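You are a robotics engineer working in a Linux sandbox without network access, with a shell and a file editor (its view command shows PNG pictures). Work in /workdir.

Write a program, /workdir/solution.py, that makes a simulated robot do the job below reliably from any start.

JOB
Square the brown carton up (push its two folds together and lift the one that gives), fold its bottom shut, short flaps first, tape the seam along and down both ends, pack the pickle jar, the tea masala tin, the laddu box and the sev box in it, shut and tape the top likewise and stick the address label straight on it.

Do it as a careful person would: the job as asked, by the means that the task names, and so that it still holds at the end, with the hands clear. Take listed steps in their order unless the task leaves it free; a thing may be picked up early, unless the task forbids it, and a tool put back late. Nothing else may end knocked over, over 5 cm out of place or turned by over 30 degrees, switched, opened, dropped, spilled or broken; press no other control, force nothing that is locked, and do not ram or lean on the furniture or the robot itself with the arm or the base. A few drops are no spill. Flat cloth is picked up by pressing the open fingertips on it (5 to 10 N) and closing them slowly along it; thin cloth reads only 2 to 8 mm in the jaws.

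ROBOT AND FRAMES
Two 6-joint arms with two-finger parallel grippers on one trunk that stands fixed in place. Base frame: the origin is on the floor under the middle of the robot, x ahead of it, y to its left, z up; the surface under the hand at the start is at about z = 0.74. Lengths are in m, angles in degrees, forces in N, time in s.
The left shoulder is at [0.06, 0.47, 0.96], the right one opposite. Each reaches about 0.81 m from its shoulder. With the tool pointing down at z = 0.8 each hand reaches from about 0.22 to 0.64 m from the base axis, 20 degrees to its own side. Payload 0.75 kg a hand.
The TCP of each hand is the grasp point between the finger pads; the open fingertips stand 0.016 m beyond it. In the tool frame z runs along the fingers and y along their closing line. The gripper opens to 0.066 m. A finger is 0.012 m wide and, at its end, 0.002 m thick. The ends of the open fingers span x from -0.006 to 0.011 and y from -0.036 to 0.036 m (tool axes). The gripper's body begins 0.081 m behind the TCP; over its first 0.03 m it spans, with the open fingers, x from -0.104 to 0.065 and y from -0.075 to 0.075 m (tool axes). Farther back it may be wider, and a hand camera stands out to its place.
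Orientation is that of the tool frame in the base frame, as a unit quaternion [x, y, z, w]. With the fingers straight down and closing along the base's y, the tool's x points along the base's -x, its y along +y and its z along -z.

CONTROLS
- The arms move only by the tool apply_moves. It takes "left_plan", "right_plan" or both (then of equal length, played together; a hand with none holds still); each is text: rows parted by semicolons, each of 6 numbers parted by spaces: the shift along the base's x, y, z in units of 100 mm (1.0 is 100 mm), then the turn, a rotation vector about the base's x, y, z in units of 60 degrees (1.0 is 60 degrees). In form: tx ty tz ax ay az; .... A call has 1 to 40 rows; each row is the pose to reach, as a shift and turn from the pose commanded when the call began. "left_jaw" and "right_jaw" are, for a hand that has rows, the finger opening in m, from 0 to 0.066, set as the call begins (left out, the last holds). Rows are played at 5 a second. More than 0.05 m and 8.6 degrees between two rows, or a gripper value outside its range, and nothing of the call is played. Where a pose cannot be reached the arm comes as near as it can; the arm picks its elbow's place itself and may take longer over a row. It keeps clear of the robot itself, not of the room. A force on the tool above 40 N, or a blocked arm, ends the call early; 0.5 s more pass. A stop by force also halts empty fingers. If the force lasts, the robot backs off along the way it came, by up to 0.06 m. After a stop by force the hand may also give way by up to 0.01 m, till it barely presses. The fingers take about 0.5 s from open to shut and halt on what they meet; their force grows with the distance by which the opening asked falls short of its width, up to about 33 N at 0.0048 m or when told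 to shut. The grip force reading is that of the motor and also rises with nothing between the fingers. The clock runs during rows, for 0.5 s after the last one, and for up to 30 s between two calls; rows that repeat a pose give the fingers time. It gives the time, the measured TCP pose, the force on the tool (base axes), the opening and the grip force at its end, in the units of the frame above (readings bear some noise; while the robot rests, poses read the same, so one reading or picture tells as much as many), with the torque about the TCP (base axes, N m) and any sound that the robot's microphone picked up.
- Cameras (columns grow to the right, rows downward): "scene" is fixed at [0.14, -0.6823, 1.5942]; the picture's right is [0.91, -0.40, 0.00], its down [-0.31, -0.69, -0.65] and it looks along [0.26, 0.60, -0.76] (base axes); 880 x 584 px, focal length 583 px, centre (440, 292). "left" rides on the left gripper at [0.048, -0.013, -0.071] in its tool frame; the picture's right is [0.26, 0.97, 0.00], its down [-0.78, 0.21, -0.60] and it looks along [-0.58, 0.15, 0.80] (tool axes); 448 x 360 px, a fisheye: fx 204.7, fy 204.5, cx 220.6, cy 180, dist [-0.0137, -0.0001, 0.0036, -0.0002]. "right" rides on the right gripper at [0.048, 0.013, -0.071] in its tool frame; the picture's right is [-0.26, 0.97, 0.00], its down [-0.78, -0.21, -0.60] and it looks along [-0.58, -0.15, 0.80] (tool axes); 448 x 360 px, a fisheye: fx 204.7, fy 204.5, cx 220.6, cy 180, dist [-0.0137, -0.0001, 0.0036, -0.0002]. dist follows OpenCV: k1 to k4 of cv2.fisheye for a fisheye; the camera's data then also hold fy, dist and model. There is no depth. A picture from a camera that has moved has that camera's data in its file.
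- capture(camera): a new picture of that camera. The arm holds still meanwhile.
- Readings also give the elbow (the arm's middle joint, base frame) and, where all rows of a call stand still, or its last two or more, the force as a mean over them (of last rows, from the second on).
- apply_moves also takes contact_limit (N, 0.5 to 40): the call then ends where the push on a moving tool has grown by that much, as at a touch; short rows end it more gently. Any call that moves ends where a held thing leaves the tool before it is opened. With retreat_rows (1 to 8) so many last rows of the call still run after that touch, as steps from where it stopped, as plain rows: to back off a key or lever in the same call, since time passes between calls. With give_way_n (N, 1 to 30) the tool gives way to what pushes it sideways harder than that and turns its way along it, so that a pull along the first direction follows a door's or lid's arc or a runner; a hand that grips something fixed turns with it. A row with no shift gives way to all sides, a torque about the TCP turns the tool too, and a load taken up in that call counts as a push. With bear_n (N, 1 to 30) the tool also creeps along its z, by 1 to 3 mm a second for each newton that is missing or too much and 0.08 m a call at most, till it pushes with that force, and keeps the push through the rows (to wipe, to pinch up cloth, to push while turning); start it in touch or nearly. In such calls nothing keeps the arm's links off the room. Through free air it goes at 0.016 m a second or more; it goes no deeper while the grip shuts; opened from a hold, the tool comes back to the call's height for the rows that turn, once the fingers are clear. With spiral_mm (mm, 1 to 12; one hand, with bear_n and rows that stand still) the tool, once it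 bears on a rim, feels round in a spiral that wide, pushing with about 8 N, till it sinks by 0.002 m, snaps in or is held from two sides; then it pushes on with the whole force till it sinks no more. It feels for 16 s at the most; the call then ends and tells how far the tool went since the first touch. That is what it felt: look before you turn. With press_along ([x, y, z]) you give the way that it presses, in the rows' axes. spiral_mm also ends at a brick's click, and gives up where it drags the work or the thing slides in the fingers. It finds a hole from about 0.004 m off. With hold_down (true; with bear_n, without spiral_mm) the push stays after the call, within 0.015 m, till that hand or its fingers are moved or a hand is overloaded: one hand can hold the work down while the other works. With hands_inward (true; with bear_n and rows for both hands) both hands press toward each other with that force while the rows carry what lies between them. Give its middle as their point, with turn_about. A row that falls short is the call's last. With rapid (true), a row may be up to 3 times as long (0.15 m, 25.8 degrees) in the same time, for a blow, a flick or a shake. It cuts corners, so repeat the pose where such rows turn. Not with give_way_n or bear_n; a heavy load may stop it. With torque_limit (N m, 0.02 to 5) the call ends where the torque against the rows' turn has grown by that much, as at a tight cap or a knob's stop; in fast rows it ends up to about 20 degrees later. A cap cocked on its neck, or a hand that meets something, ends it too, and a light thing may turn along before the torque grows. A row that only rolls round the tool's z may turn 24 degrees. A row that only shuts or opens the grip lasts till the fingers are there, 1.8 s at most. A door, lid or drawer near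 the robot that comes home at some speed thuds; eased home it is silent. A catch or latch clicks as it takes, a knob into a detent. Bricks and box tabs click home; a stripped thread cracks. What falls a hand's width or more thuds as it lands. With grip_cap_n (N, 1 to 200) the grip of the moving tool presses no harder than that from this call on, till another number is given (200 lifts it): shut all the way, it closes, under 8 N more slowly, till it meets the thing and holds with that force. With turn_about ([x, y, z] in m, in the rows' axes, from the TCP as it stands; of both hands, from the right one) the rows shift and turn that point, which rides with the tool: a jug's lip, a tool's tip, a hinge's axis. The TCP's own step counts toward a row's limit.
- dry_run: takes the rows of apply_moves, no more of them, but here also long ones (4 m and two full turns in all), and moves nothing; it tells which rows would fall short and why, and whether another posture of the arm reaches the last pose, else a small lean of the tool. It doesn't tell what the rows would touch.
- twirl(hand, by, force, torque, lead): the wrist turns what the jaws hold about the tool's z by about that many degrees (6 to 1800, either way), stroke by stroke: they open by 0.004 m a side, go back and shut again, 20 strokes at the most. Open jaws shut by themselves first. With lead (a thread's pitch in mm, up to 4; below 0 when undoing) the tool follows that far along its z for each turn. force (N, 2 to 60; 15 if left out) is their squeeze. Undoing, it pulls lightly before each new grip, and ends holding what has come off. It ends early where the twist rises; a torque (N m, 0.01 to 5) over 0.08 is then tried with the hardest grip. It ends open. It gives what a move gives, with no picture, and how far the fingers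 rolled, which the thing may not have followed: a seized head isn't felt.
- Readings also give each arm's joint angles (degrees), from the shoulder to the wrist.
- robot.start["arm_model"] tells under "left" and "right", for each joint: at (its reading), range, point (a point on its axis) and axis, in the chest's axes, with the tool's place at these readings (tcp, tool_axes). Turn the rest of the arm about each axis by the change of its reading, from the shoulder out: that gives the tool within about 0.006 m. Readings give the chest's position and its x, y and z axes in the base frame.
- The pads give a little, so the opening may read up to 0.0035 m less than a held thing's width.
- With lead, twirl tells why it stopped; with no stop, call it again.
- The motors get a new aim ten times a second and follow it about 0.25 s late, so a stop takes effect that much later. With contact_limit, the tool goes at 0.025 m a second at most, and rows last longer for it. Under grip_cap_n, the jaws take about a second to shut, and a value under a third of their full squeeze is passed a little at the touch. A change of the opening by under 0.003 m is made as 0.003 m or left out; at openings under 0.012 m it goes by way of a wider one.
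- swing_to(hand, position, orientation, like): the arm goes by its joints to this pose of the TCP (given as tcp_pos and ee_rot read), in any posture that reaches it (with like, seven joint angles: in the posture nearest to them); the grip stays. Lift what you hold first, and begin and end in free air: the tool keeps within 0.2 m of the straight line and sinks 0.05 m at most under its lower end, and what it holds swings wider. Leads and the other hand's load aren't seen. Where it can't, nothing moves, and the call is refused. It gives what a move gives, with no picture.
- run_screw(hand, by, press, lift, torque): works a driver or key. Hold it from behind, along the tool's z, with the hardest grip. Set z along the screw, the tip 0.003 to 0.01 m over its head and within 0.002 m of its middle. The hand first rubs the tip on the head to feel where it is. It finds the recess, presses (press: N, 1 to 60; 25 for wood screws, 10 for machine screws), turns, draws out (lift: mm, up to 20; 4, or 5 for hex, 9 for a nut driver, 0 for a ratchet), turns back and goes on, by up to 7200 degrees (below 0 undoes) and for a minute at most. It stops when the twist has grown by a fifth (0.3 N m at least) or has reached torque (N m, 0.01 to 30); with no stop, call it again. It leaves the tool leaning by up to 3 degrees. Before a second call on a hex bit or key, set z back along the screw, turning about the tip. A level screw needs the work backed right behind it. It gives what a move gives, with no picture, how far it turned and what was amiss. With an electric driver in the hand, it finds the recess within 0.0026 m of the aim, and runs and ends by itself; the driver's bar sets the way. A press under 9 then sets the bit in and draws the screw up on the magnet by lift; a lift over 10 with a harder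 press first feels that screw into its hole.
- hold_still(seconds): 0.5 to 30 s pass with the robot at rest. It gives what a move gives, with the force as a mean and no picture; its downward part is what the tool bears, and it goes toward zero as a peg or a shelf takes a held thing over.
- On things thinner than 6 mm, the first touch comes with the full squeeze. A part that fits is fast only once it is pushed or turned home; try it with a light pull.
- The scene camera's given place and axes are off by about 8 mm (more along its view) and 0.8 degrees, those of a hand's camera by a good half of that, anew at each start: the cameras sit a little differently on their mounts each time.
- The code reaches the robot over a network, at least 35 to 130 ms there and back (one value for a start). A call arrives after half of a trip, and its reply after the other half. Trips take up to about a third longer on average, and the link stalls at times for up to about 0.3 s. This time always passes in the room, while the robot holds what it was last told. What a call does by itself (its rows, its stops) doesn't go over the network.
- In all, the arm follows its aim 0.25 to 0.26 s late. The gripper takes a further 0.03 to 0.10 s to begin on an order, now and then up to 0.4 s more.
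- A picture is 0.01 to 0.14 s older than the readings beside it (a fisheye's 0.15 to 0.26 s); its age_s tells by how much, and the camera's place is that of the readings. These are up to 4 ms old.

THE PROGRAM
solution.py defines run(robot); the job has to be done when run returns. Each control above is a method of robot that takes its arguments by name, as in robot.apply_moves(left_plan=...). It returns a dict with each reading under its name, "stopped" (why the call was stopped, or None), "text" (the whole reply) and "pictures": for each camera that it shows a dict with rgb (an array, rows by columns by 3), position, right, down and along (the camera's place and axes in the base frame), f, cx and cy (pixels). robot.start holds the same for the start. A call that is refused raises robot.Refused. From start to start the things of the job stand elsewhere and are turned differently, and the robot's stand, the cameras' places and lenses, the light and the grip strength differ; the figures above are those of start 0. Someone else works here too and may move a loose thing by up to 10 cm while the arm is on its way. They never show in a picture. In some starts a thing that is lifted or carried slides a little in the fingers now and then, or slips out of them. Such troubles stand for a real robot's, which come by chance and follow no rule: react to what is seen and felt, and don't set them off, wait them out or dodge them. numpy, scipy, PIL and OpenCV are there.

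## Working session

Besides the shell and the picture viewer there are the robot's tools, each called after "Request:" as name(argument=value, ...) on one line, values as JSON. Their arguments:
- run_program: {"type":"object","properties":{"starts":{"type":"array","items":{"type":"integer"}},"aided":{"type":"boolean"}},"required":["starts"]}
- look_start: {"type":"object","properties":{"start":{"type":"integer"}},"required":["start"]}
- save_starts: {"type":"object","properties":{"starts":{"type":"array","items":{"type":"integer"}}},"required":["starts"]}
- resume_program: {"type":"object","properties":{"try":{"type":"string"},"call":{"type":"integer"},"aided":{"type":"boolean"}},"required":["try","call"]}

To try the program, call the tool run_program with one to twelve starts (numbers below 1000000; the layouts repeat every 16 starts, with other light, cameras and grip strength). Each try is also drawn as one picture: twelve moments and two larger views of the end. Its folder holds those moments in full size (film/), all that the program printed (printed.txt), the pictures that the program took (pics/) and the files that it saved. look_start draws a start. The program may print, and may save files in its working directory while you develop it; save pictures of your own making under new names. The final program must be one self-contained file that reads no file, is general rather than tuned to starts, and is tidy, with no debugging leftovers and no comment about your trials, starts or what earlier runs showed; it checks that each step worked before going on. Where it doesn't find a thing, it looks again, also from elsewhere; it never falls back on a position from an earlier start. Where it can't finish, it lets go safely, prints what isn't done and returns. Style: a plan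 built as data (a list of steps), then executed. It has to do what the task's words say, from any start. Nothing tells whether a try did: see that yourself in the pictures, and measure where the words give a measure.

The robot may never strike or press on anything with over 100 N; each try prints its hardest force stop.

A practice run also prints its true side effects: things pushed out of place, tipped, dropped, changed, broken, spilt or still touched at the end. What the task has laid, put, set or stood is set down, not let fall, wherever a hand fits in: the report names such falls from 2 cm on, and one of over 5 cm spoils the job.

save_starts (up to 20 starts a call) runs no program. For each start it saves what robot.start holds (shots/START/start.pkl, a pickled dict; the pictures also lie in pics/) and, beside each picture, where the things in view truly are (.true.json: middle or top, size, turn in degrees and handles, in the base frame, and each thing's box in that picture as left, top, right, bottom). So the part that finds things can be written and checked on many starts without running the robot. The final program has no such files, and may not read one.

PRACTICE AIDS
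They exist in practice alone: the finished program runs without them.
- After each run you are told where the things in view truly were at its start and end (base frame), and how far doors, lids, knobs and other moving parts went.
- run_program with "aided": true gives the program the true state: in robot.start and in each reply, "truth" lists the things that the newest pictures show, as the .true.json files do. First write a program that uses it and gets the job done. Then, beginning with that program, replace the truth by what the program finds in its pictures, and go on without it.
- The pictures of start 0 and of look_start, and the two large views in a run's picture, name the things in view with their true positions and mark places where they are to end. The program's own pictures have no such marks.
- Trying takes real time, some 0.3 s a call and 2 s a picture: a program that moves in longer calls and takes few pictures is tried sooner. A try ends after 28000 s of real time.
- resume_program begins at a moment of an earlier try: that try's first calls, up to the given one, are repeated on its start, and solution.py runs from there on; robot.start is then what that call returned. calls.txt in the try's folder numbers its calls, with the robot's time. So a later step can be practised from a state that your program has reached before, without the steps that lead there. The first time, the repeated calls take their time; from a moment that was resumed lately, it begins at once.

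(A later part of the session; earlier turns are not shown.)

View /workdir/tmp/a.png

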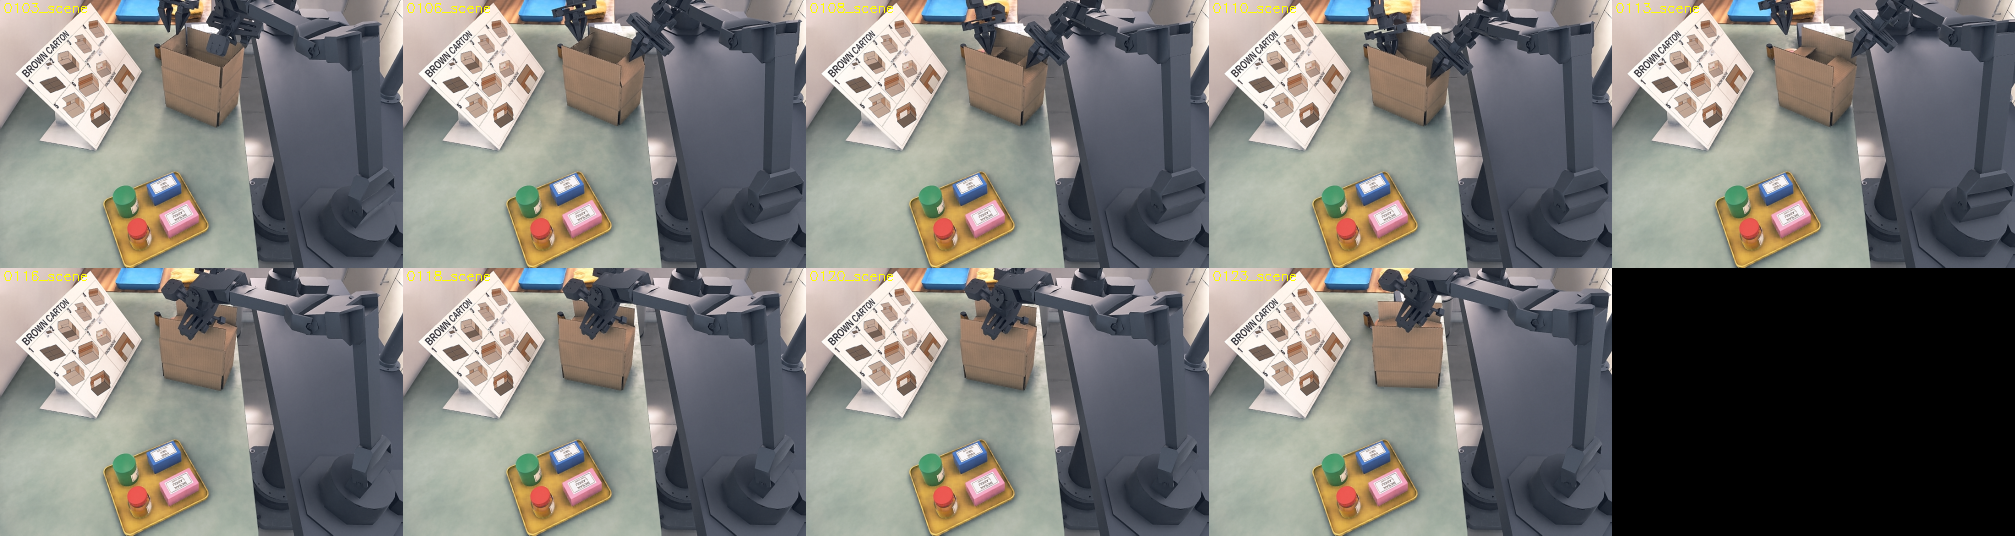

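```bash
cd /workdir; ls; ls src dev; wc -l src/*.py dev/*.py
```

```text
dev
pics
runs
shots
solution.py
src
start0
tmp
dev:
calfit.py
calfit2.py
calfit3.py
calfit4.py
chk.py
dbg_route.py
e_1.py
e_10.py
e_11.py
e_12.py
e_13.py
e_14.py
e_15.py
e_16.py
e_2.py
e_3.py
e_4.py
e_5.py
e_6.py
e_7.py
e_8.py
e_9.py
e_cal.py
e_ctl.py
fake.py
fric.py
fric2.py
fric3.py
gunlib.py
handshape.py
harness.py
lay.py
lib1.py
mk.py
show.py
util.py

src:
a_base.py
b_arm.py
c_rig.py
d_edges.py
e_flat.py
f_carton.py
  133 src/a_base.py
  132 src/b_arm.py
  225 src/c_rig.py
   56 src/d_edges.py
  154 src/e_flat.py
   44 src/f_carton.py
   57 dev/calfit.py
   55 dev/calfit2.py
   49 dev/calfit3.py
   27 dev/calfit4.py
    5 dev/chk.py
    4 dev/dbg_route.py
   26 dev/e_1.py
   15 dev/e_10.py
   21 dev/e_11.py
   23 dev/e_12.py
   13 dev/e_13.py
   28 dev/e_14.py
   18 dev/e_15.py
   10 dev/e_16.py
   36 dev/e_2.py
   34 dev/e_3.py
   28 dev/e_4.py
   26 dev/e_5.py
   19 dev/e_6.py
   42 dev/e_7.py
   10 dev/e_8.py
   20 dev/e_9.py
   31 dev/e_cal.py
   24 dev/e_ctl.py
   34 dev/fake.py
   28 dev/fric.py
   16 dev/fric2.py
   29 dev/fric3.py
    6 dev/gunlib.py
   24 dev/handshape.py
  185 dev/harness.py
   27 dev/lay.py
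   61 dev/lib1.py
    8 dev/mk.py
   19 dev/show.py
   46 dev/util.py
 1848 total
```

```bash
cd /workdir; cat src/a_base.py src/b_arm.py
```

```text
"""Squares up a flat carton, tapes its bottom, packs it, tapes its top and labels it."""
import cv2
import numpy as np
from scipy import ndimage
from scipy.optimize import least_squares
from scipy.spatial.transform import Rotation

TABLE = 0.74
X, Y, Z = np.eye(3)
HANDS = ("left", "right")


class Failure(Exception):
    """A step did not work and could not be put right."""


# ---------------------------------------------------------------- geometry

def vec(*values):
    return np.array(values, float)


def unit(v):
    return np.asarray(v, float) / np.linalg.norm(v)


def rotation(vector):
    return cv2.Rodrigues(np.array(vector, float))[0]


def turn(axis, degrees):
    return rotation(unit(axis) * np.radians(degrees))


def rotvec(matrix):
    return Rotation.from_matrix(matrix).as_rotvec()


def wrap(degrees, period=360.0):
    return (degrees + period / 2) % period - period / 2


def heading(v):
    return np.degrees(np.arctan2(v[1], v[0]))


class Pose:
    """A rigid frame: origin p and axes R (columns)."""

    def __init__(self, p=(0, 0, 0), R=None):
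        self.p = np.array(p, float)
        self.R = np.eye(3) if R is None else np.array(R, float)

    def __matmul__(self, other):
        if isinstance(other, Pose):
            return Pose(self.p + self.R @ other.p, self.R @ other.R)
        return np.asarray(other, float) @ self.R.T + self.p

    def inv(self):
        return Pose(-self.R.T @ self.p, self.R.T)

    def shifted(self, by):
        return Pose(self.p + by, self.R)

    def ahead(self, distance):
        return Pose(self.p + distance * self.R[:, 2], self.R)

    def turned(self, axis, degrees, about=None):
        about = self.p if about is None else about
        R = turn(axis, degrees)
        return Pose(about + R @ (self.p - about), R @ self.R)

    def nudged(self, six):
        return Pose(self.p + six[:3], rotation(six[3:6]) @ self.R)

    def to(self, other):
        return np.r_[other.p - self.p, rotvec(other.R @ self.R.T)]

    def gap(self, other):
        six = self.to(other)
        return np.linalg.norm(six[:3]), np.degrees(np.linalg.norm(six[3:]))


def flat_pose(x, y, yaw, z=TABLE):
    return Pose((x, y, z), turn(Z, yaw))


def tool(point, along, closing):
    """The tool frame at a point, its fingers along one direction and closing along another."""
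    z = unit(along)
    y = unit(closing - np.dot(closing, z) * z)
    return Pose(point, np.column_stack([np.cross(y, z), y, z]))


# ---------------------------------------------------------------- cameras

class View:
    """A picture with its lens and the pose of its camera."""

    def __init__(self, picture):
        self.rgb = np.asarray(picture["rgb"])
        axes = np.column_stack([picture["right"], picture["down"], picture["along"]])
        self.pose = Pose(picture["position"], Rotation.from_matrix(axes).as_matrix())
        self.focal = vec(picture["f"], picture.get("fy", picture["f"]))
        self.centre = vec(picture["cx"], picture["cy"]) - 0.5
        self.dist = np.asarray(picture["dist"]) if picture.get("model") == "fisheye" else None

    def _bend(self, angle):
        return angle * (1 + sum(k * angle ** (2 * i + 2) for i, k in enumerate(self.dist)))

    def project(self, points, pose=None):
        q = (pose or self.pose).inv() @ points
        if self.dist is None:
            return q[..., :2] / np.maximum(q[..., 2:], 1e-3) * self.focal + self.centre
        r = np.maximum(np.linalg.norm(q[..., :2], axis=-1, keepdims=True), 1e-9)
        angle = np.minimum(np.arctan2(r, q[..., 2:]), 1.7)
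        return q[..., :2] / r * self._bend(angle) * self.focal + self.centre

    def rays(self, pixels):
        m = (np.asarray(pixels, float) - self.centre) / self.focal
        if self.dist is None:
            d = np.concatenate([m, np.ones_like(m[..., :1])], -1)
        else:
            r = np.maximum(np.linalg.norm(m, axis=-1, keepdims=True), 1e-9)
            angle = r.copy()
            for _ in range(5):
                angle += r - self._bend(angle)
            d = np.concatenate([m / r * np.sin(angle), np.cos(angle)], -1)
        return (d / np.linalg.norm(d, axis=-1, keepdims=True)) @ self.pose.R.T

    def on_level(self, pixels, z):
        d = self.rays(pixels)
        return self.pose.p + d * (z - self.pose.p[2]) / np.minimum(d[..., 2:], -1e-3)


# ---------------------------------------------------------------- arms

UPPER_ARM, FOREARM, HAND_LENGTH = vec(0.05955, 0, 0.3), 0.3, 0.1997
JOINT_RANGE = np.array([[-175, 175], [-104, 70], [2, 178], [-175, 175], [-105, 126], [-175, 175]], float)
TOOL_AXES = np.column_stack([-Z, Y, X])
SIDE = {"left": 1.0, "right": -1.0}
HAND_CORNERS = np.array([(x, y, z) for x in (-0.104, 0.065) for y in (-0.075, 0.075) for z in (-0.081, -0.16)]
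                        + [(0, -0.036, 0.016), (0, 0.036, 0.016)])


def other(hand):
    return HANDS[1 - HANDS.index(hand)]


def shoulder(hand):
    return vec(0.06, 0.47 * SIDE[hand], 0.96)


def chain(hand, q):
    """The points and axes of the six joints, and the tool's pose, at joint angles q."""
    s = -SIDE[hand]
    R = turn(Z, s * q[0])
    axes = [s * Z, R[:, 1], R[:, 1]]
    R = R @ turn(Y, q[1])
    elbow = shoulder(hand) + R @ UPPER_ARM
    R = R @ turn(Y, q[2] - 90)
    wrist = elbow + FOREARM * R[:, 0]
    axes.append(s * R[:, 0])
    R = R @ turn(X, s * q[3])
    axes.append(R[:, 1])
    R = R @ turn(Y, q[4]) @ turn(X, s * q[5])
    axes.append(s * R[:, 0])
    points = np.array([shoulder(hand)] * 2 + [elbow] + [wrist] * 3)
    return points, np.array(axes), Pose(wrist + HAND_LENGTH * R[:, 0], R @ TOOL_AXES)


def joints_for(hand, pose):
    """Joint angles for a tool pose, with the wrist bent forward, and the reach to spare."""
    s = -SIDE[hand]
    d = pose.p - HAND_LENGTH * pose.R[:, 2] - shoulder(hand)
    upper = np.linalg.norm(UPPER_ARM)
    spare = upper + FOREARM - np.linalg.norm(d)
    span = min(np.linalg.norm(d), upper + FOREARM - 1e-6)
    lean = np.degrees(np.arctan2(UPPER_ARM[0], UPPER_ARM[2]))
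    rise = np.degrees(np.arctan2(d[2], np.hypot(d[0], d[1])))
    at_shoulder = np.degrees(np.arccos((upper ** 2 + span ** 2 - FOREARM ** 2) / (2 * upper * span)))
    at_elbow = np.degrees(np.arccos((upper ** 2 + FOREARM ** 2 - span ** 2) / (2 * upper * FOREARM)))
    arm = [s * heading(d), 90 - rise - at_shoulder - lean, 180 - at_elbow + lean]
    W = (turn(Z, heading(d)) @ turn(Y, arm[1] + arm[2] - 90)).T @ pose.R @ TOOL_AXES.T
    roll, twist = np.degrees(np.arctan2(W[1, 0], -W[2, 0])), np.degrees(np.arctan2(W[0, 1], W[0, 2]))
    bend = np.degrees(np.arccos(np.clip(W[0, 0], -1, 1)))
    return vec(*arm, s * roll, bend, s * twist), spare


def jacobian(hand, q, point=None):
    """How a point of the tool shifts and turns per degree of each joint."""
    points, axes, pose = chain(hand, q)
    return np.radians(np.c_[np.cross(axes, (pose.p if point is None else point) - points), axes].T)


class ArmErrors:
    """What lies between an arm's readings and the truth: the joints' zeros and the camera's seat."""

    SPREAD = np.r_[1.5, 0.4, 0.6, 3.0, 3.0, 4.0, [0.004] * 3, [0.008] * 3]

    def __init__(self, hand, values=None):
        self.hand = hand
        self.values = np.zeros(12) if values is None else values

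    def true_pose(self, read, q):
        return chain(self.hand, q + self.values[:6])[2] @ chain(self.hand, q)[2].inv() @ read

    def read_pose(self, pose, q):
        return chain(self.hand, q - self.values[:6])[2] @ chain(self.hand, q)[2].inv() @ pose

    def true_camera(self, read, q):
        nominal = chain(self.hand, q)[2]
        return chain(self.hand, q + self.values[:6])[2] @ (nominal.inv() @ read).nudged(self.values[6:])


# ---------------------------------------------------------------- room to move

class Solid:
    """A block, or a cylinder about its z, that the arms must keep clear of."""

    def __init__(self, pose, half, cylinder=False):
        self.pose, self.half, self.cylinder = pose, np.array(half, float), cylinder

    def distance(self, points):
        local = np.abs((points - self.pose.p) @ self.pose.R)
        if self.cylinder:
            local[..., 0], local[..., 1] = np.hypot(local[..., 0], local[..., 1]), 0
        out = local - self.half
        return np.linalg.norm(np.maximum(out, 0), axis=-1) + np.minimum(out.max(-1), 0)


FINGER_BALLS = [(0.002, 0.001, 0.012, 0.005)] + [
    (side * x, y, z, radius) for side in (-1, 1) for x, y, z, radius in
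    ((0.005, 0.004, 0.0, 0.006), (0.01, 0.007, -0.017, 0.009), (0.016, 0.011, -0.04, 0.012), (0.014, 0.012, -0.063, 0.014))]
BODY_BALLS = ([(x, y, -0.098, 0.018) for x in (-0.012, 0.012) for y in (-0.058, -0.03, 0, 0.03, 0.058)]
              + [(0, 0, -0.125, 0.035), (0, 0, -0.16, 0.037), (0, 0, -0.2, 0.044)] + [(-0.045, 0, -0.125, 0.02)]
              + [(-0.081, y, z, 0.023) for y in (-0.008, 0.008) for z in (-0.104, -0.135)])
FINGERS = 2 * len(FINGER_BALLS)


def hand_balls(hand, width):
    """Balls (x, y, z and radius, in the tool's frame) that cover a hand; those of the fingers come first."""
    fingers = [(x, side * (y + width / 2), z, radius) for side in (-1, 1) for x, y, z, radius in FINGER_BALLS]
    return np.array(fingers + BODY_BALLS + [(0.05, -0.013 * SIDE[hand], z, 0.017) for z in (-0.083, -0.1)])


def arm_balls(hand, q, on_tool):
    points, _, pose = chain(hand, q)
    links = [(*(points[0] + t * (points[2] - points[0])), 0.045) for t in (0.6, 0.8, 1.0)]
    links += [(*(points[2] + t * (points[3] - points[2])), 0.036) for t in np.arange(1, 7) / 7]
    return np.r_[np.c_[pose @ on_tool[:, :3], on_tool[:, 3]], links]


def apart(a, b):
    """The least gap between two sets of balls, or between each pair of two series of sets."""
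    gaps = np.linalg.norm(a[..., :, None, :3] - b[..., None, :, :3], axis=-1) - a[..., :, None, 3] - b[..., None, :, 3]
    return gaps.min((-1, -2))


def ease(hand, poses):
    """The joint angles along poses, and how far they keep from all limits, reckoned as a length."""
    angles, spare = (np.array(part) for part in zip(*(joints_for(hand, pose) for pose in poses)))
    limits = min((angles - JOINT_RANGE[:, 0]).min(), (JOINT_RANGE[:, 1] - angles).min(), angles[:, 4].min() - 12) - 3
    leap = 60 - np.abs(np.diff(angles, axis=0)).max(initial=0)
    return angles, min(spare.min() - 0.004, 0.002 * limits, 0.002 * leap)
```

```bash
cd /workdir; cat src/c_rig.py src/f_carton.py
```

```text
def friction_band(q):
    """How far each joint's order must lead its angle, in degrees, to move it backward and forward."""
    lever = (np.linalg.norm(UPPER_ARM) * np.sin(np.radians(q[1] + 11.2)) + FOREARM * np.sin(np.radians(q[1] + q[2]))) / 0.55
    half = vec(0.25, 0.4 + 1.0 * lever, 0.55, 0.22, 0.3, 0.2)
    middle = vec(0, -0.6 * lever, 0, 0, 0, 0)
    return middle - half, middle + half


class Rig:
    """Moves the two arms along paths given in true coordinates, and takes pictures."""

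    def __init__(self, robot):
        self.robot = robot
        self.state = robot.start
        self.errors = {hand: ArmErrors(hand) for hand in HANDS}
        self.aim, self.wish, self.lead = {}, {}, {hand: np.zeros(6) for hand in HANDS}
        self.load = {hand: np.zeros((0, 4)) for hand in HANDS}
        self.solids = {"table": [Solid(Pose((0.7, 0, TABLE - 0.1)), (0.52, 1.0, 0.1))],
                       "trunk": [Solid(Pose((-0.1, 0, 0.63)), (0.275, 0.7, 0.205))]}
        for hand in HANDS:
            self.sync(hand)

    def read(self, hand):
        return Pose(self.state[hand + "_tcp_pos"], Rotation.from_quat(self.state[hand + "_ee_rot"]).as_matrix())

    def joints(self, hand):
        return np.delete(np.array(self.state[hand + "_joint angles"], float), 2)

    def width(self, hand):
        return self.state[hand + "_width"]

    def force(self, hand):
        return np.array(self.state[hand + "_ft_force"], float)

    def pose(self, hand):
        """Where the tool truly is."""
        return self.errors[hand].true_pose(self.read(hand), self.joints(hand))

    def true_joints(self, hand):
        return self.wish[hand] + self.errors[hand].values[:6]

    def goal(self, hand):
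        """Where the tool was last told to be."""
        return chain(hand, self.true_joints(hand))[2]

    def sync(self, hand):
        """Takes the arm's present place as the one it was told, so that the next move makes up for the rest."""
        self.wish[hand] = joints_for(hand, self.read(hand))[0]
        self.aim[hand] = chain(hand, self.wish[hand] + self.lead[hand])[2]

    def move(self, left=None, right=None, speed=0.12, spin=35.0, jaws=None, rest=0, by_joints=False, free=True,
             **options):
        """Takes the hands through waypoints in step with each other. Returns why it stopped early, if it did.

        free names the hands that end in free air (True: all that move)."""
        ways = {hand: [way] if isinstance(way, Pose) else list(way)
                for hand, way in zip(HANDS, (left, right)) if way is not None}
        free = list(ways) if free is True else free or ()
        for hand in jaws or ():
            ways.setdefault(hand, [self.goal(hand)])
        count = max(len(way) for way in ways.values())
        ways = {hand: [self.goal(hand)] + way + [way[-1]] * (count - len(way)) for hand, way in ways.items()}
        rows = self._orders(self._paced(ways, min(speed / 5, 0.04), min(spin / 5, 7.0), by_joints))
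        rows += [rows[-1]] * rest
        options.update({hand + "_jaw": float(np.clip(width, 0, 0.066)) for hand, width in (jaws or {}).items()})
        size = int(np.ceil(len(rows) / np.ceil(len(rows) / 40)))
        for first in range(0, len(rows), size):
            stopped = self._play(rows[first:first + size], options)
            if stopped:
                return stopped
        LOG('   mv', self.robot.n, *[(h[0], (self.goal(h).to(self.pose(h)) * np.repeat([1000, 57.3], 3)).round(0).astype(int).tolist(), self.force(h).round(0).astype(int).tolist()) for h in ways])
        for hand in free:
            self.sync(hand)
        return None

    def balls(self, hand, angles=None, width=None):
        """The balls that cover an arm and its load at each of a series of true joint angles."""
        angles = [self.true_joints(hand)] if angles is None else angles
        on_tool = np.r_[hand_balls(hand, self.width(hand) if width is None else width), self.load[hand]]
        return np.array([arm_balls(hand, q, on_tool) for q in angles])

    def gaps(self, balls, touch=(), ignore=()):
        """For each set of balls, its least gap to the things in the room. The fingers may touch some of them."""
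        least = np.full(len(balls), 1.0)
        for name, solids in self.solids.items():
            part = balls[:, FINGERS:] if name in touch else balls
            for solid in solids if name not in ignore else ():
                least = np.minimum(least, (solid.distance(part[..., :3]) - part[..., 3]).min(1))
        return least

    def room(self, hand, poses, width=None, touch=(), ignore=(), alone=True):
        """How much room an arm has along poses: the least of its gaps and of what keeps it from its limits."""
        angles, slack = ease(hand, poses)
        if slack < 0:
            return slack - 0.1
        balls = self.balls(hand, angles, width)
        beside = 1.0 if alone else apart(balls, self.balls(other(hand))).min() - 0.02
        return min(slack, beside, self.gaps(balls, touch, ignore).min())

    def travel(self, left=None, right=None, jaws=None, speed=0.25, spin=42.0, rest=0):
        """Takes the hands through free air to poses, round whatever stands in the way."""
        targets = {hand: pose for hand, pose in zip(HANDS, (left, right)) if pose is not None}
        widths = {hand: (jaws or {}).get(hand, self.width(hand)) for hand in HANDS}
        ends = {hand: (self.true_joints(hand), joints_for(hand, targets[hand])[0] if hand in targets
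                       else self.true_joints(hand)) for hand in HANDS}
        for routes in self._routes(ends, widths):
            ways = {hand: [chain(hand, q)[2] for q in routes[hand][1:]] for hand in targets}
            stopped = self.move(**ways, jaws=jaws, speed=speed, spin=spin, rest=rest, by_joints=True)
            if stopped:
                raise Failure("an arm was stopped on its way: " + stopped)
            return
        raise Failure("there is no free way for the " + " and ".join(targets) + " arm")

    def _routes(self, ends, widths):
        """Series of joint angles from start to end for both arms that keep clear of everything."""
        dice = np.random.default_rng(0)

        def sweep(hand, route):
            share = np.linspace(0, 1, 13)[:, None]
            return self.balls(hand, np.concatenate([a + share * (b - a) for a, b in zip(route, route[1:])]), widths[hand])

        def clear(gaps, *sweeps):
            gone = np.r_[0, np.cumsum(sum(np.linalg.norm(np.diff(balls[:, 0], axis=0), axis=1) for balls in sweeps))]
            first, last = (min(0.7 * gap, gap - 0.003) for gap in gaps[[0, -1]])
            return (gaps >= np.minimum(np.minimum(first + 0.12 * gone, last + 0.12 * (gone[-1] - gone)), 0.022)).all()

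        def detours(hand):
            start, end = ends[hand]
            yield [start, start + (end - start) / 3, end + (start - end) / 3, end]
            if np.abs(end - start).max() > 1.0:
                for size in np.linspace(0.03, 0.25, 150):
                    vias = []
                    for q, far in ((start, end), (end, start)):
                        pose = chain(hand, q + dice.uniform(0, 0.3) * (far - q) * dice.integers(2))[2]
                        pose = pose.shifted(size * (dice.normal(size=3) * 0.4 + Z * dice.random())).ahead(-size * dice.random())
                        angles, slack = ease(hand, [pose])
                        vias += [angles[0]] if slack > 0.004 else []
                    if len(vias) == 2:
                        yield [start, *vias, end]

        found = {hand: [] for hand in HANDS}
        sources = {hand: detours(hand) for hand in HANDS}
        for _ in range(150):
            for hand in HANDS:
                route = next(sources[hand], None)
                balls = None if route is None else sweep(hand, route)
                if route is not None and clear(self.gaps(balls), balls):
                    found[hand].append((route, balls))
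                    for partner, others in found[other(hand)][:6]:
                        if clear(apart(balls, others) - 0.015, balls, others):
                            yield {hand: route, other(hand): partner}

    def settle(self, left=None, right=None, within=0.002, tries=3, **options):
        """Moves to poses in free air and corrects till the hands are there."""
        targets = {hand: pose for hand, pose in zip(HANDS, (left, right)) if pose is not None}
        stopped = self.move(**targets, rest=1, **options)
        for _ in range(tries):
            off = {hand: pose for hand, pose in targets.items()
                   if (np.array(self.pose(hand).gap(pose)) > (within, 600 * within)).any()}
            if stopped or not off:
                break
            stopped = self.move(**off, speed=0.04, rest=1)
        return stopped

    def _paced(self, ways, stride, swing, by_joints):
        """True joint angles at even paces along the ways."""
        dense = {hand: [way[0]] for hand, way in ways.items()}
        for hand, way in ways.items():
            q = self.true_joints(hand)
            for b in way[1:]:
                start, q = q, joints_for(hand, b)[0]
                parts = np.linspace(0, 1, 25)[1:] if by_joints else [1.0]
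                dense[hand] += [chain(hand, start + t * (q - start))[2] if t < 1 else b for t in parts]
        costs = np.max([[max(a.gap(b)[0] / stride, a.gap(b)[1] / swing, 1e-6) for a, b in zip(way, way[1:])]
                        for way in dense.values()], axis=0)
        clock = np.r_[0, np.cumsum(costs)]
        ticks = np.linspace(0, clock[-1], int(np.ceil(clock[-1])) + 1)[1:]
        paces = {hand: [self.true_joints(hand)] for hand in ways}
        for place in np.interp(ticks, clock, np.arange(len(clock))):
            for hand, way in dense.items():
                i = min(int(place), len(way) - 2)
                pose = way[i].nudged((place - i) * way[i].to(way[i + 1]))
                q, spare = joints_for(hand, pose)
                if (spare < 0.004 or (q < JOINT_RANGE[:, 0] + 3).any() or (q > JOINT_RANGE[:, 1] - 3).any()
                        or np.abs(q - paces[hand][-1]).max() > 45):
                    raise Failure(f"the {hand} arm can't follow its path {q.round(0)} {spare:.3f}")
                paces[hand].append(q)
        return paces

    def _orders(self, paces):
        """Rows of (pose to order, angles wished, lead), with each joint led by what its friction takes."""
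        rows = [{hand: (self.aim[hand], self.wish[hand], self.lead[hand]) for hand in paces}]
        for k in range(1, len(next(iter(paces.values())))):
            row = {}
            for hand, angles in paces.items():
                wish = angles[k] - self.errors[hand].values[:6]
                lead = np.clip(rows[-1][hand][2] + 4 * (angles[k] - angles[k - 1]), *friction_band(wish))
                row[hand] = (chain(hand, wish + lead)[2], wish, lead)
            last = rows[-1]
            parts = int(np.max([np.array(last[hand][0].gap(row[hand][0])) / (0.048, 8.3) for hand in row])) + 1
            rows += [{hand: (last[hand][0].nudged(t * last[hand][0].to(row[hand][0])), *row[hand][1:]) for hand in row}
                     for t in np.arange(1, parts + 1) / parts]
        return rows[1:]

    def _play(self, rows, options):
        scale = np.repeat([10.0, 3 / np.pi], 3)
        plans = {hand + "_plan": ";".join(" ".join(f"{v:.5f}" for v in self.aim[hand].to(row[hand][0]) * scale)
                                          for row in rows) for hand in rows[0]}
        self.state = self.robot.apply_moves(**plans, **options)
        stopped = self.state["stopped"] or ("out of reach" if "out of reach" in self.state["text"] else None)
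        for hand, last in rows[-1].items():
            self.aim[hand], self.wish[hand], self.lead[hand] = last
            if stopped:
                self.lead[hand] = np.zeros(6)
                self.sync(hand)
        return stopped

    def view(self, camera):
        view = View(self.robot.capture(camera=camera)["pictures"][camera])
        if camera in HANDS:
            view.read, view.joints = view.pose, self.joints(camera)
            view.pose = self.errors[camera].true_camera(view.read, view.joints)
        return view


# ---------------------------------------------------------------- the erected carton

WALLS = {"front": (Y, LENGTH / 2, 0.048), "back": (-Y, LENGTH / 2, 0.048),
         "left": (-X, WIDTH / 2, 0.044), "right": (X, WIDTH / 2, 0.044)}
ENDS = {"bottom": -1.0, "top": 1.0}


def cos_sin(degrees):
    return np.cos(np.radians(degrees)), np.sin(np.radians(degrees))


class Carton:
    """The carton's pose (x along it, z toward its top), the angle of its corner and those of its flaps (90: shut)."""

    def __init__(self, pose, corner=90.0, flaps=None):
        self.pose, self.corner = pose, corner
        self.flaps = {(wall, end): 0.0 for wall in WALLS for end in ENDS}
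        self.flaps.update(flaps or {})

    def moved(self, pose):
        return Carton(pose, self.corner, self.flaps)

    def wall(self, name):
        """The frame of a wall: in its middle, y outward and z toward the carton's top."""
        c, s = cos_sin(self.corner)
        side = WALLS[name][0].sum()
        middle, out = (vec(-c, s, 0) * WIDTH / 2, Y) if name in ("front", "back") else (X * LENGTH / 2, vec(s, c, 0))
        return self.pose @ Pose(side * (middle + out * BOARD / 2), np.column_stack([np.cross(side * out, Z), side * out, Z]))

    def flap(self, name, end, angle=None):
        """The frame of a flap: on its hinge, y out of its outer face and z toward its free edge."""
        angle = self.flaps[name, end] if angle is None else angle
        return self.wall(name) @ Pose(ENDS[end] * WALLS[name][2] * Z, turn(Y, 90 - 90 * ENDS[end]) @ turn(X, angle))

    def panels(self):
        """Walls and flaps as solids, by name."""
        panels = {}
        for name, (_, half, height) in WALLS.items():
            panels[name] = Solid(self.wall(name), (half + BOARD / 2, BOARD / 2, height))
            for end in ENDS:
                panels[name, end] = Solid(self.flap(name, end).ahead(FLAP / 2), (half - 0.003, BOARD / 2, FLAP / 2))
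        return panels
```

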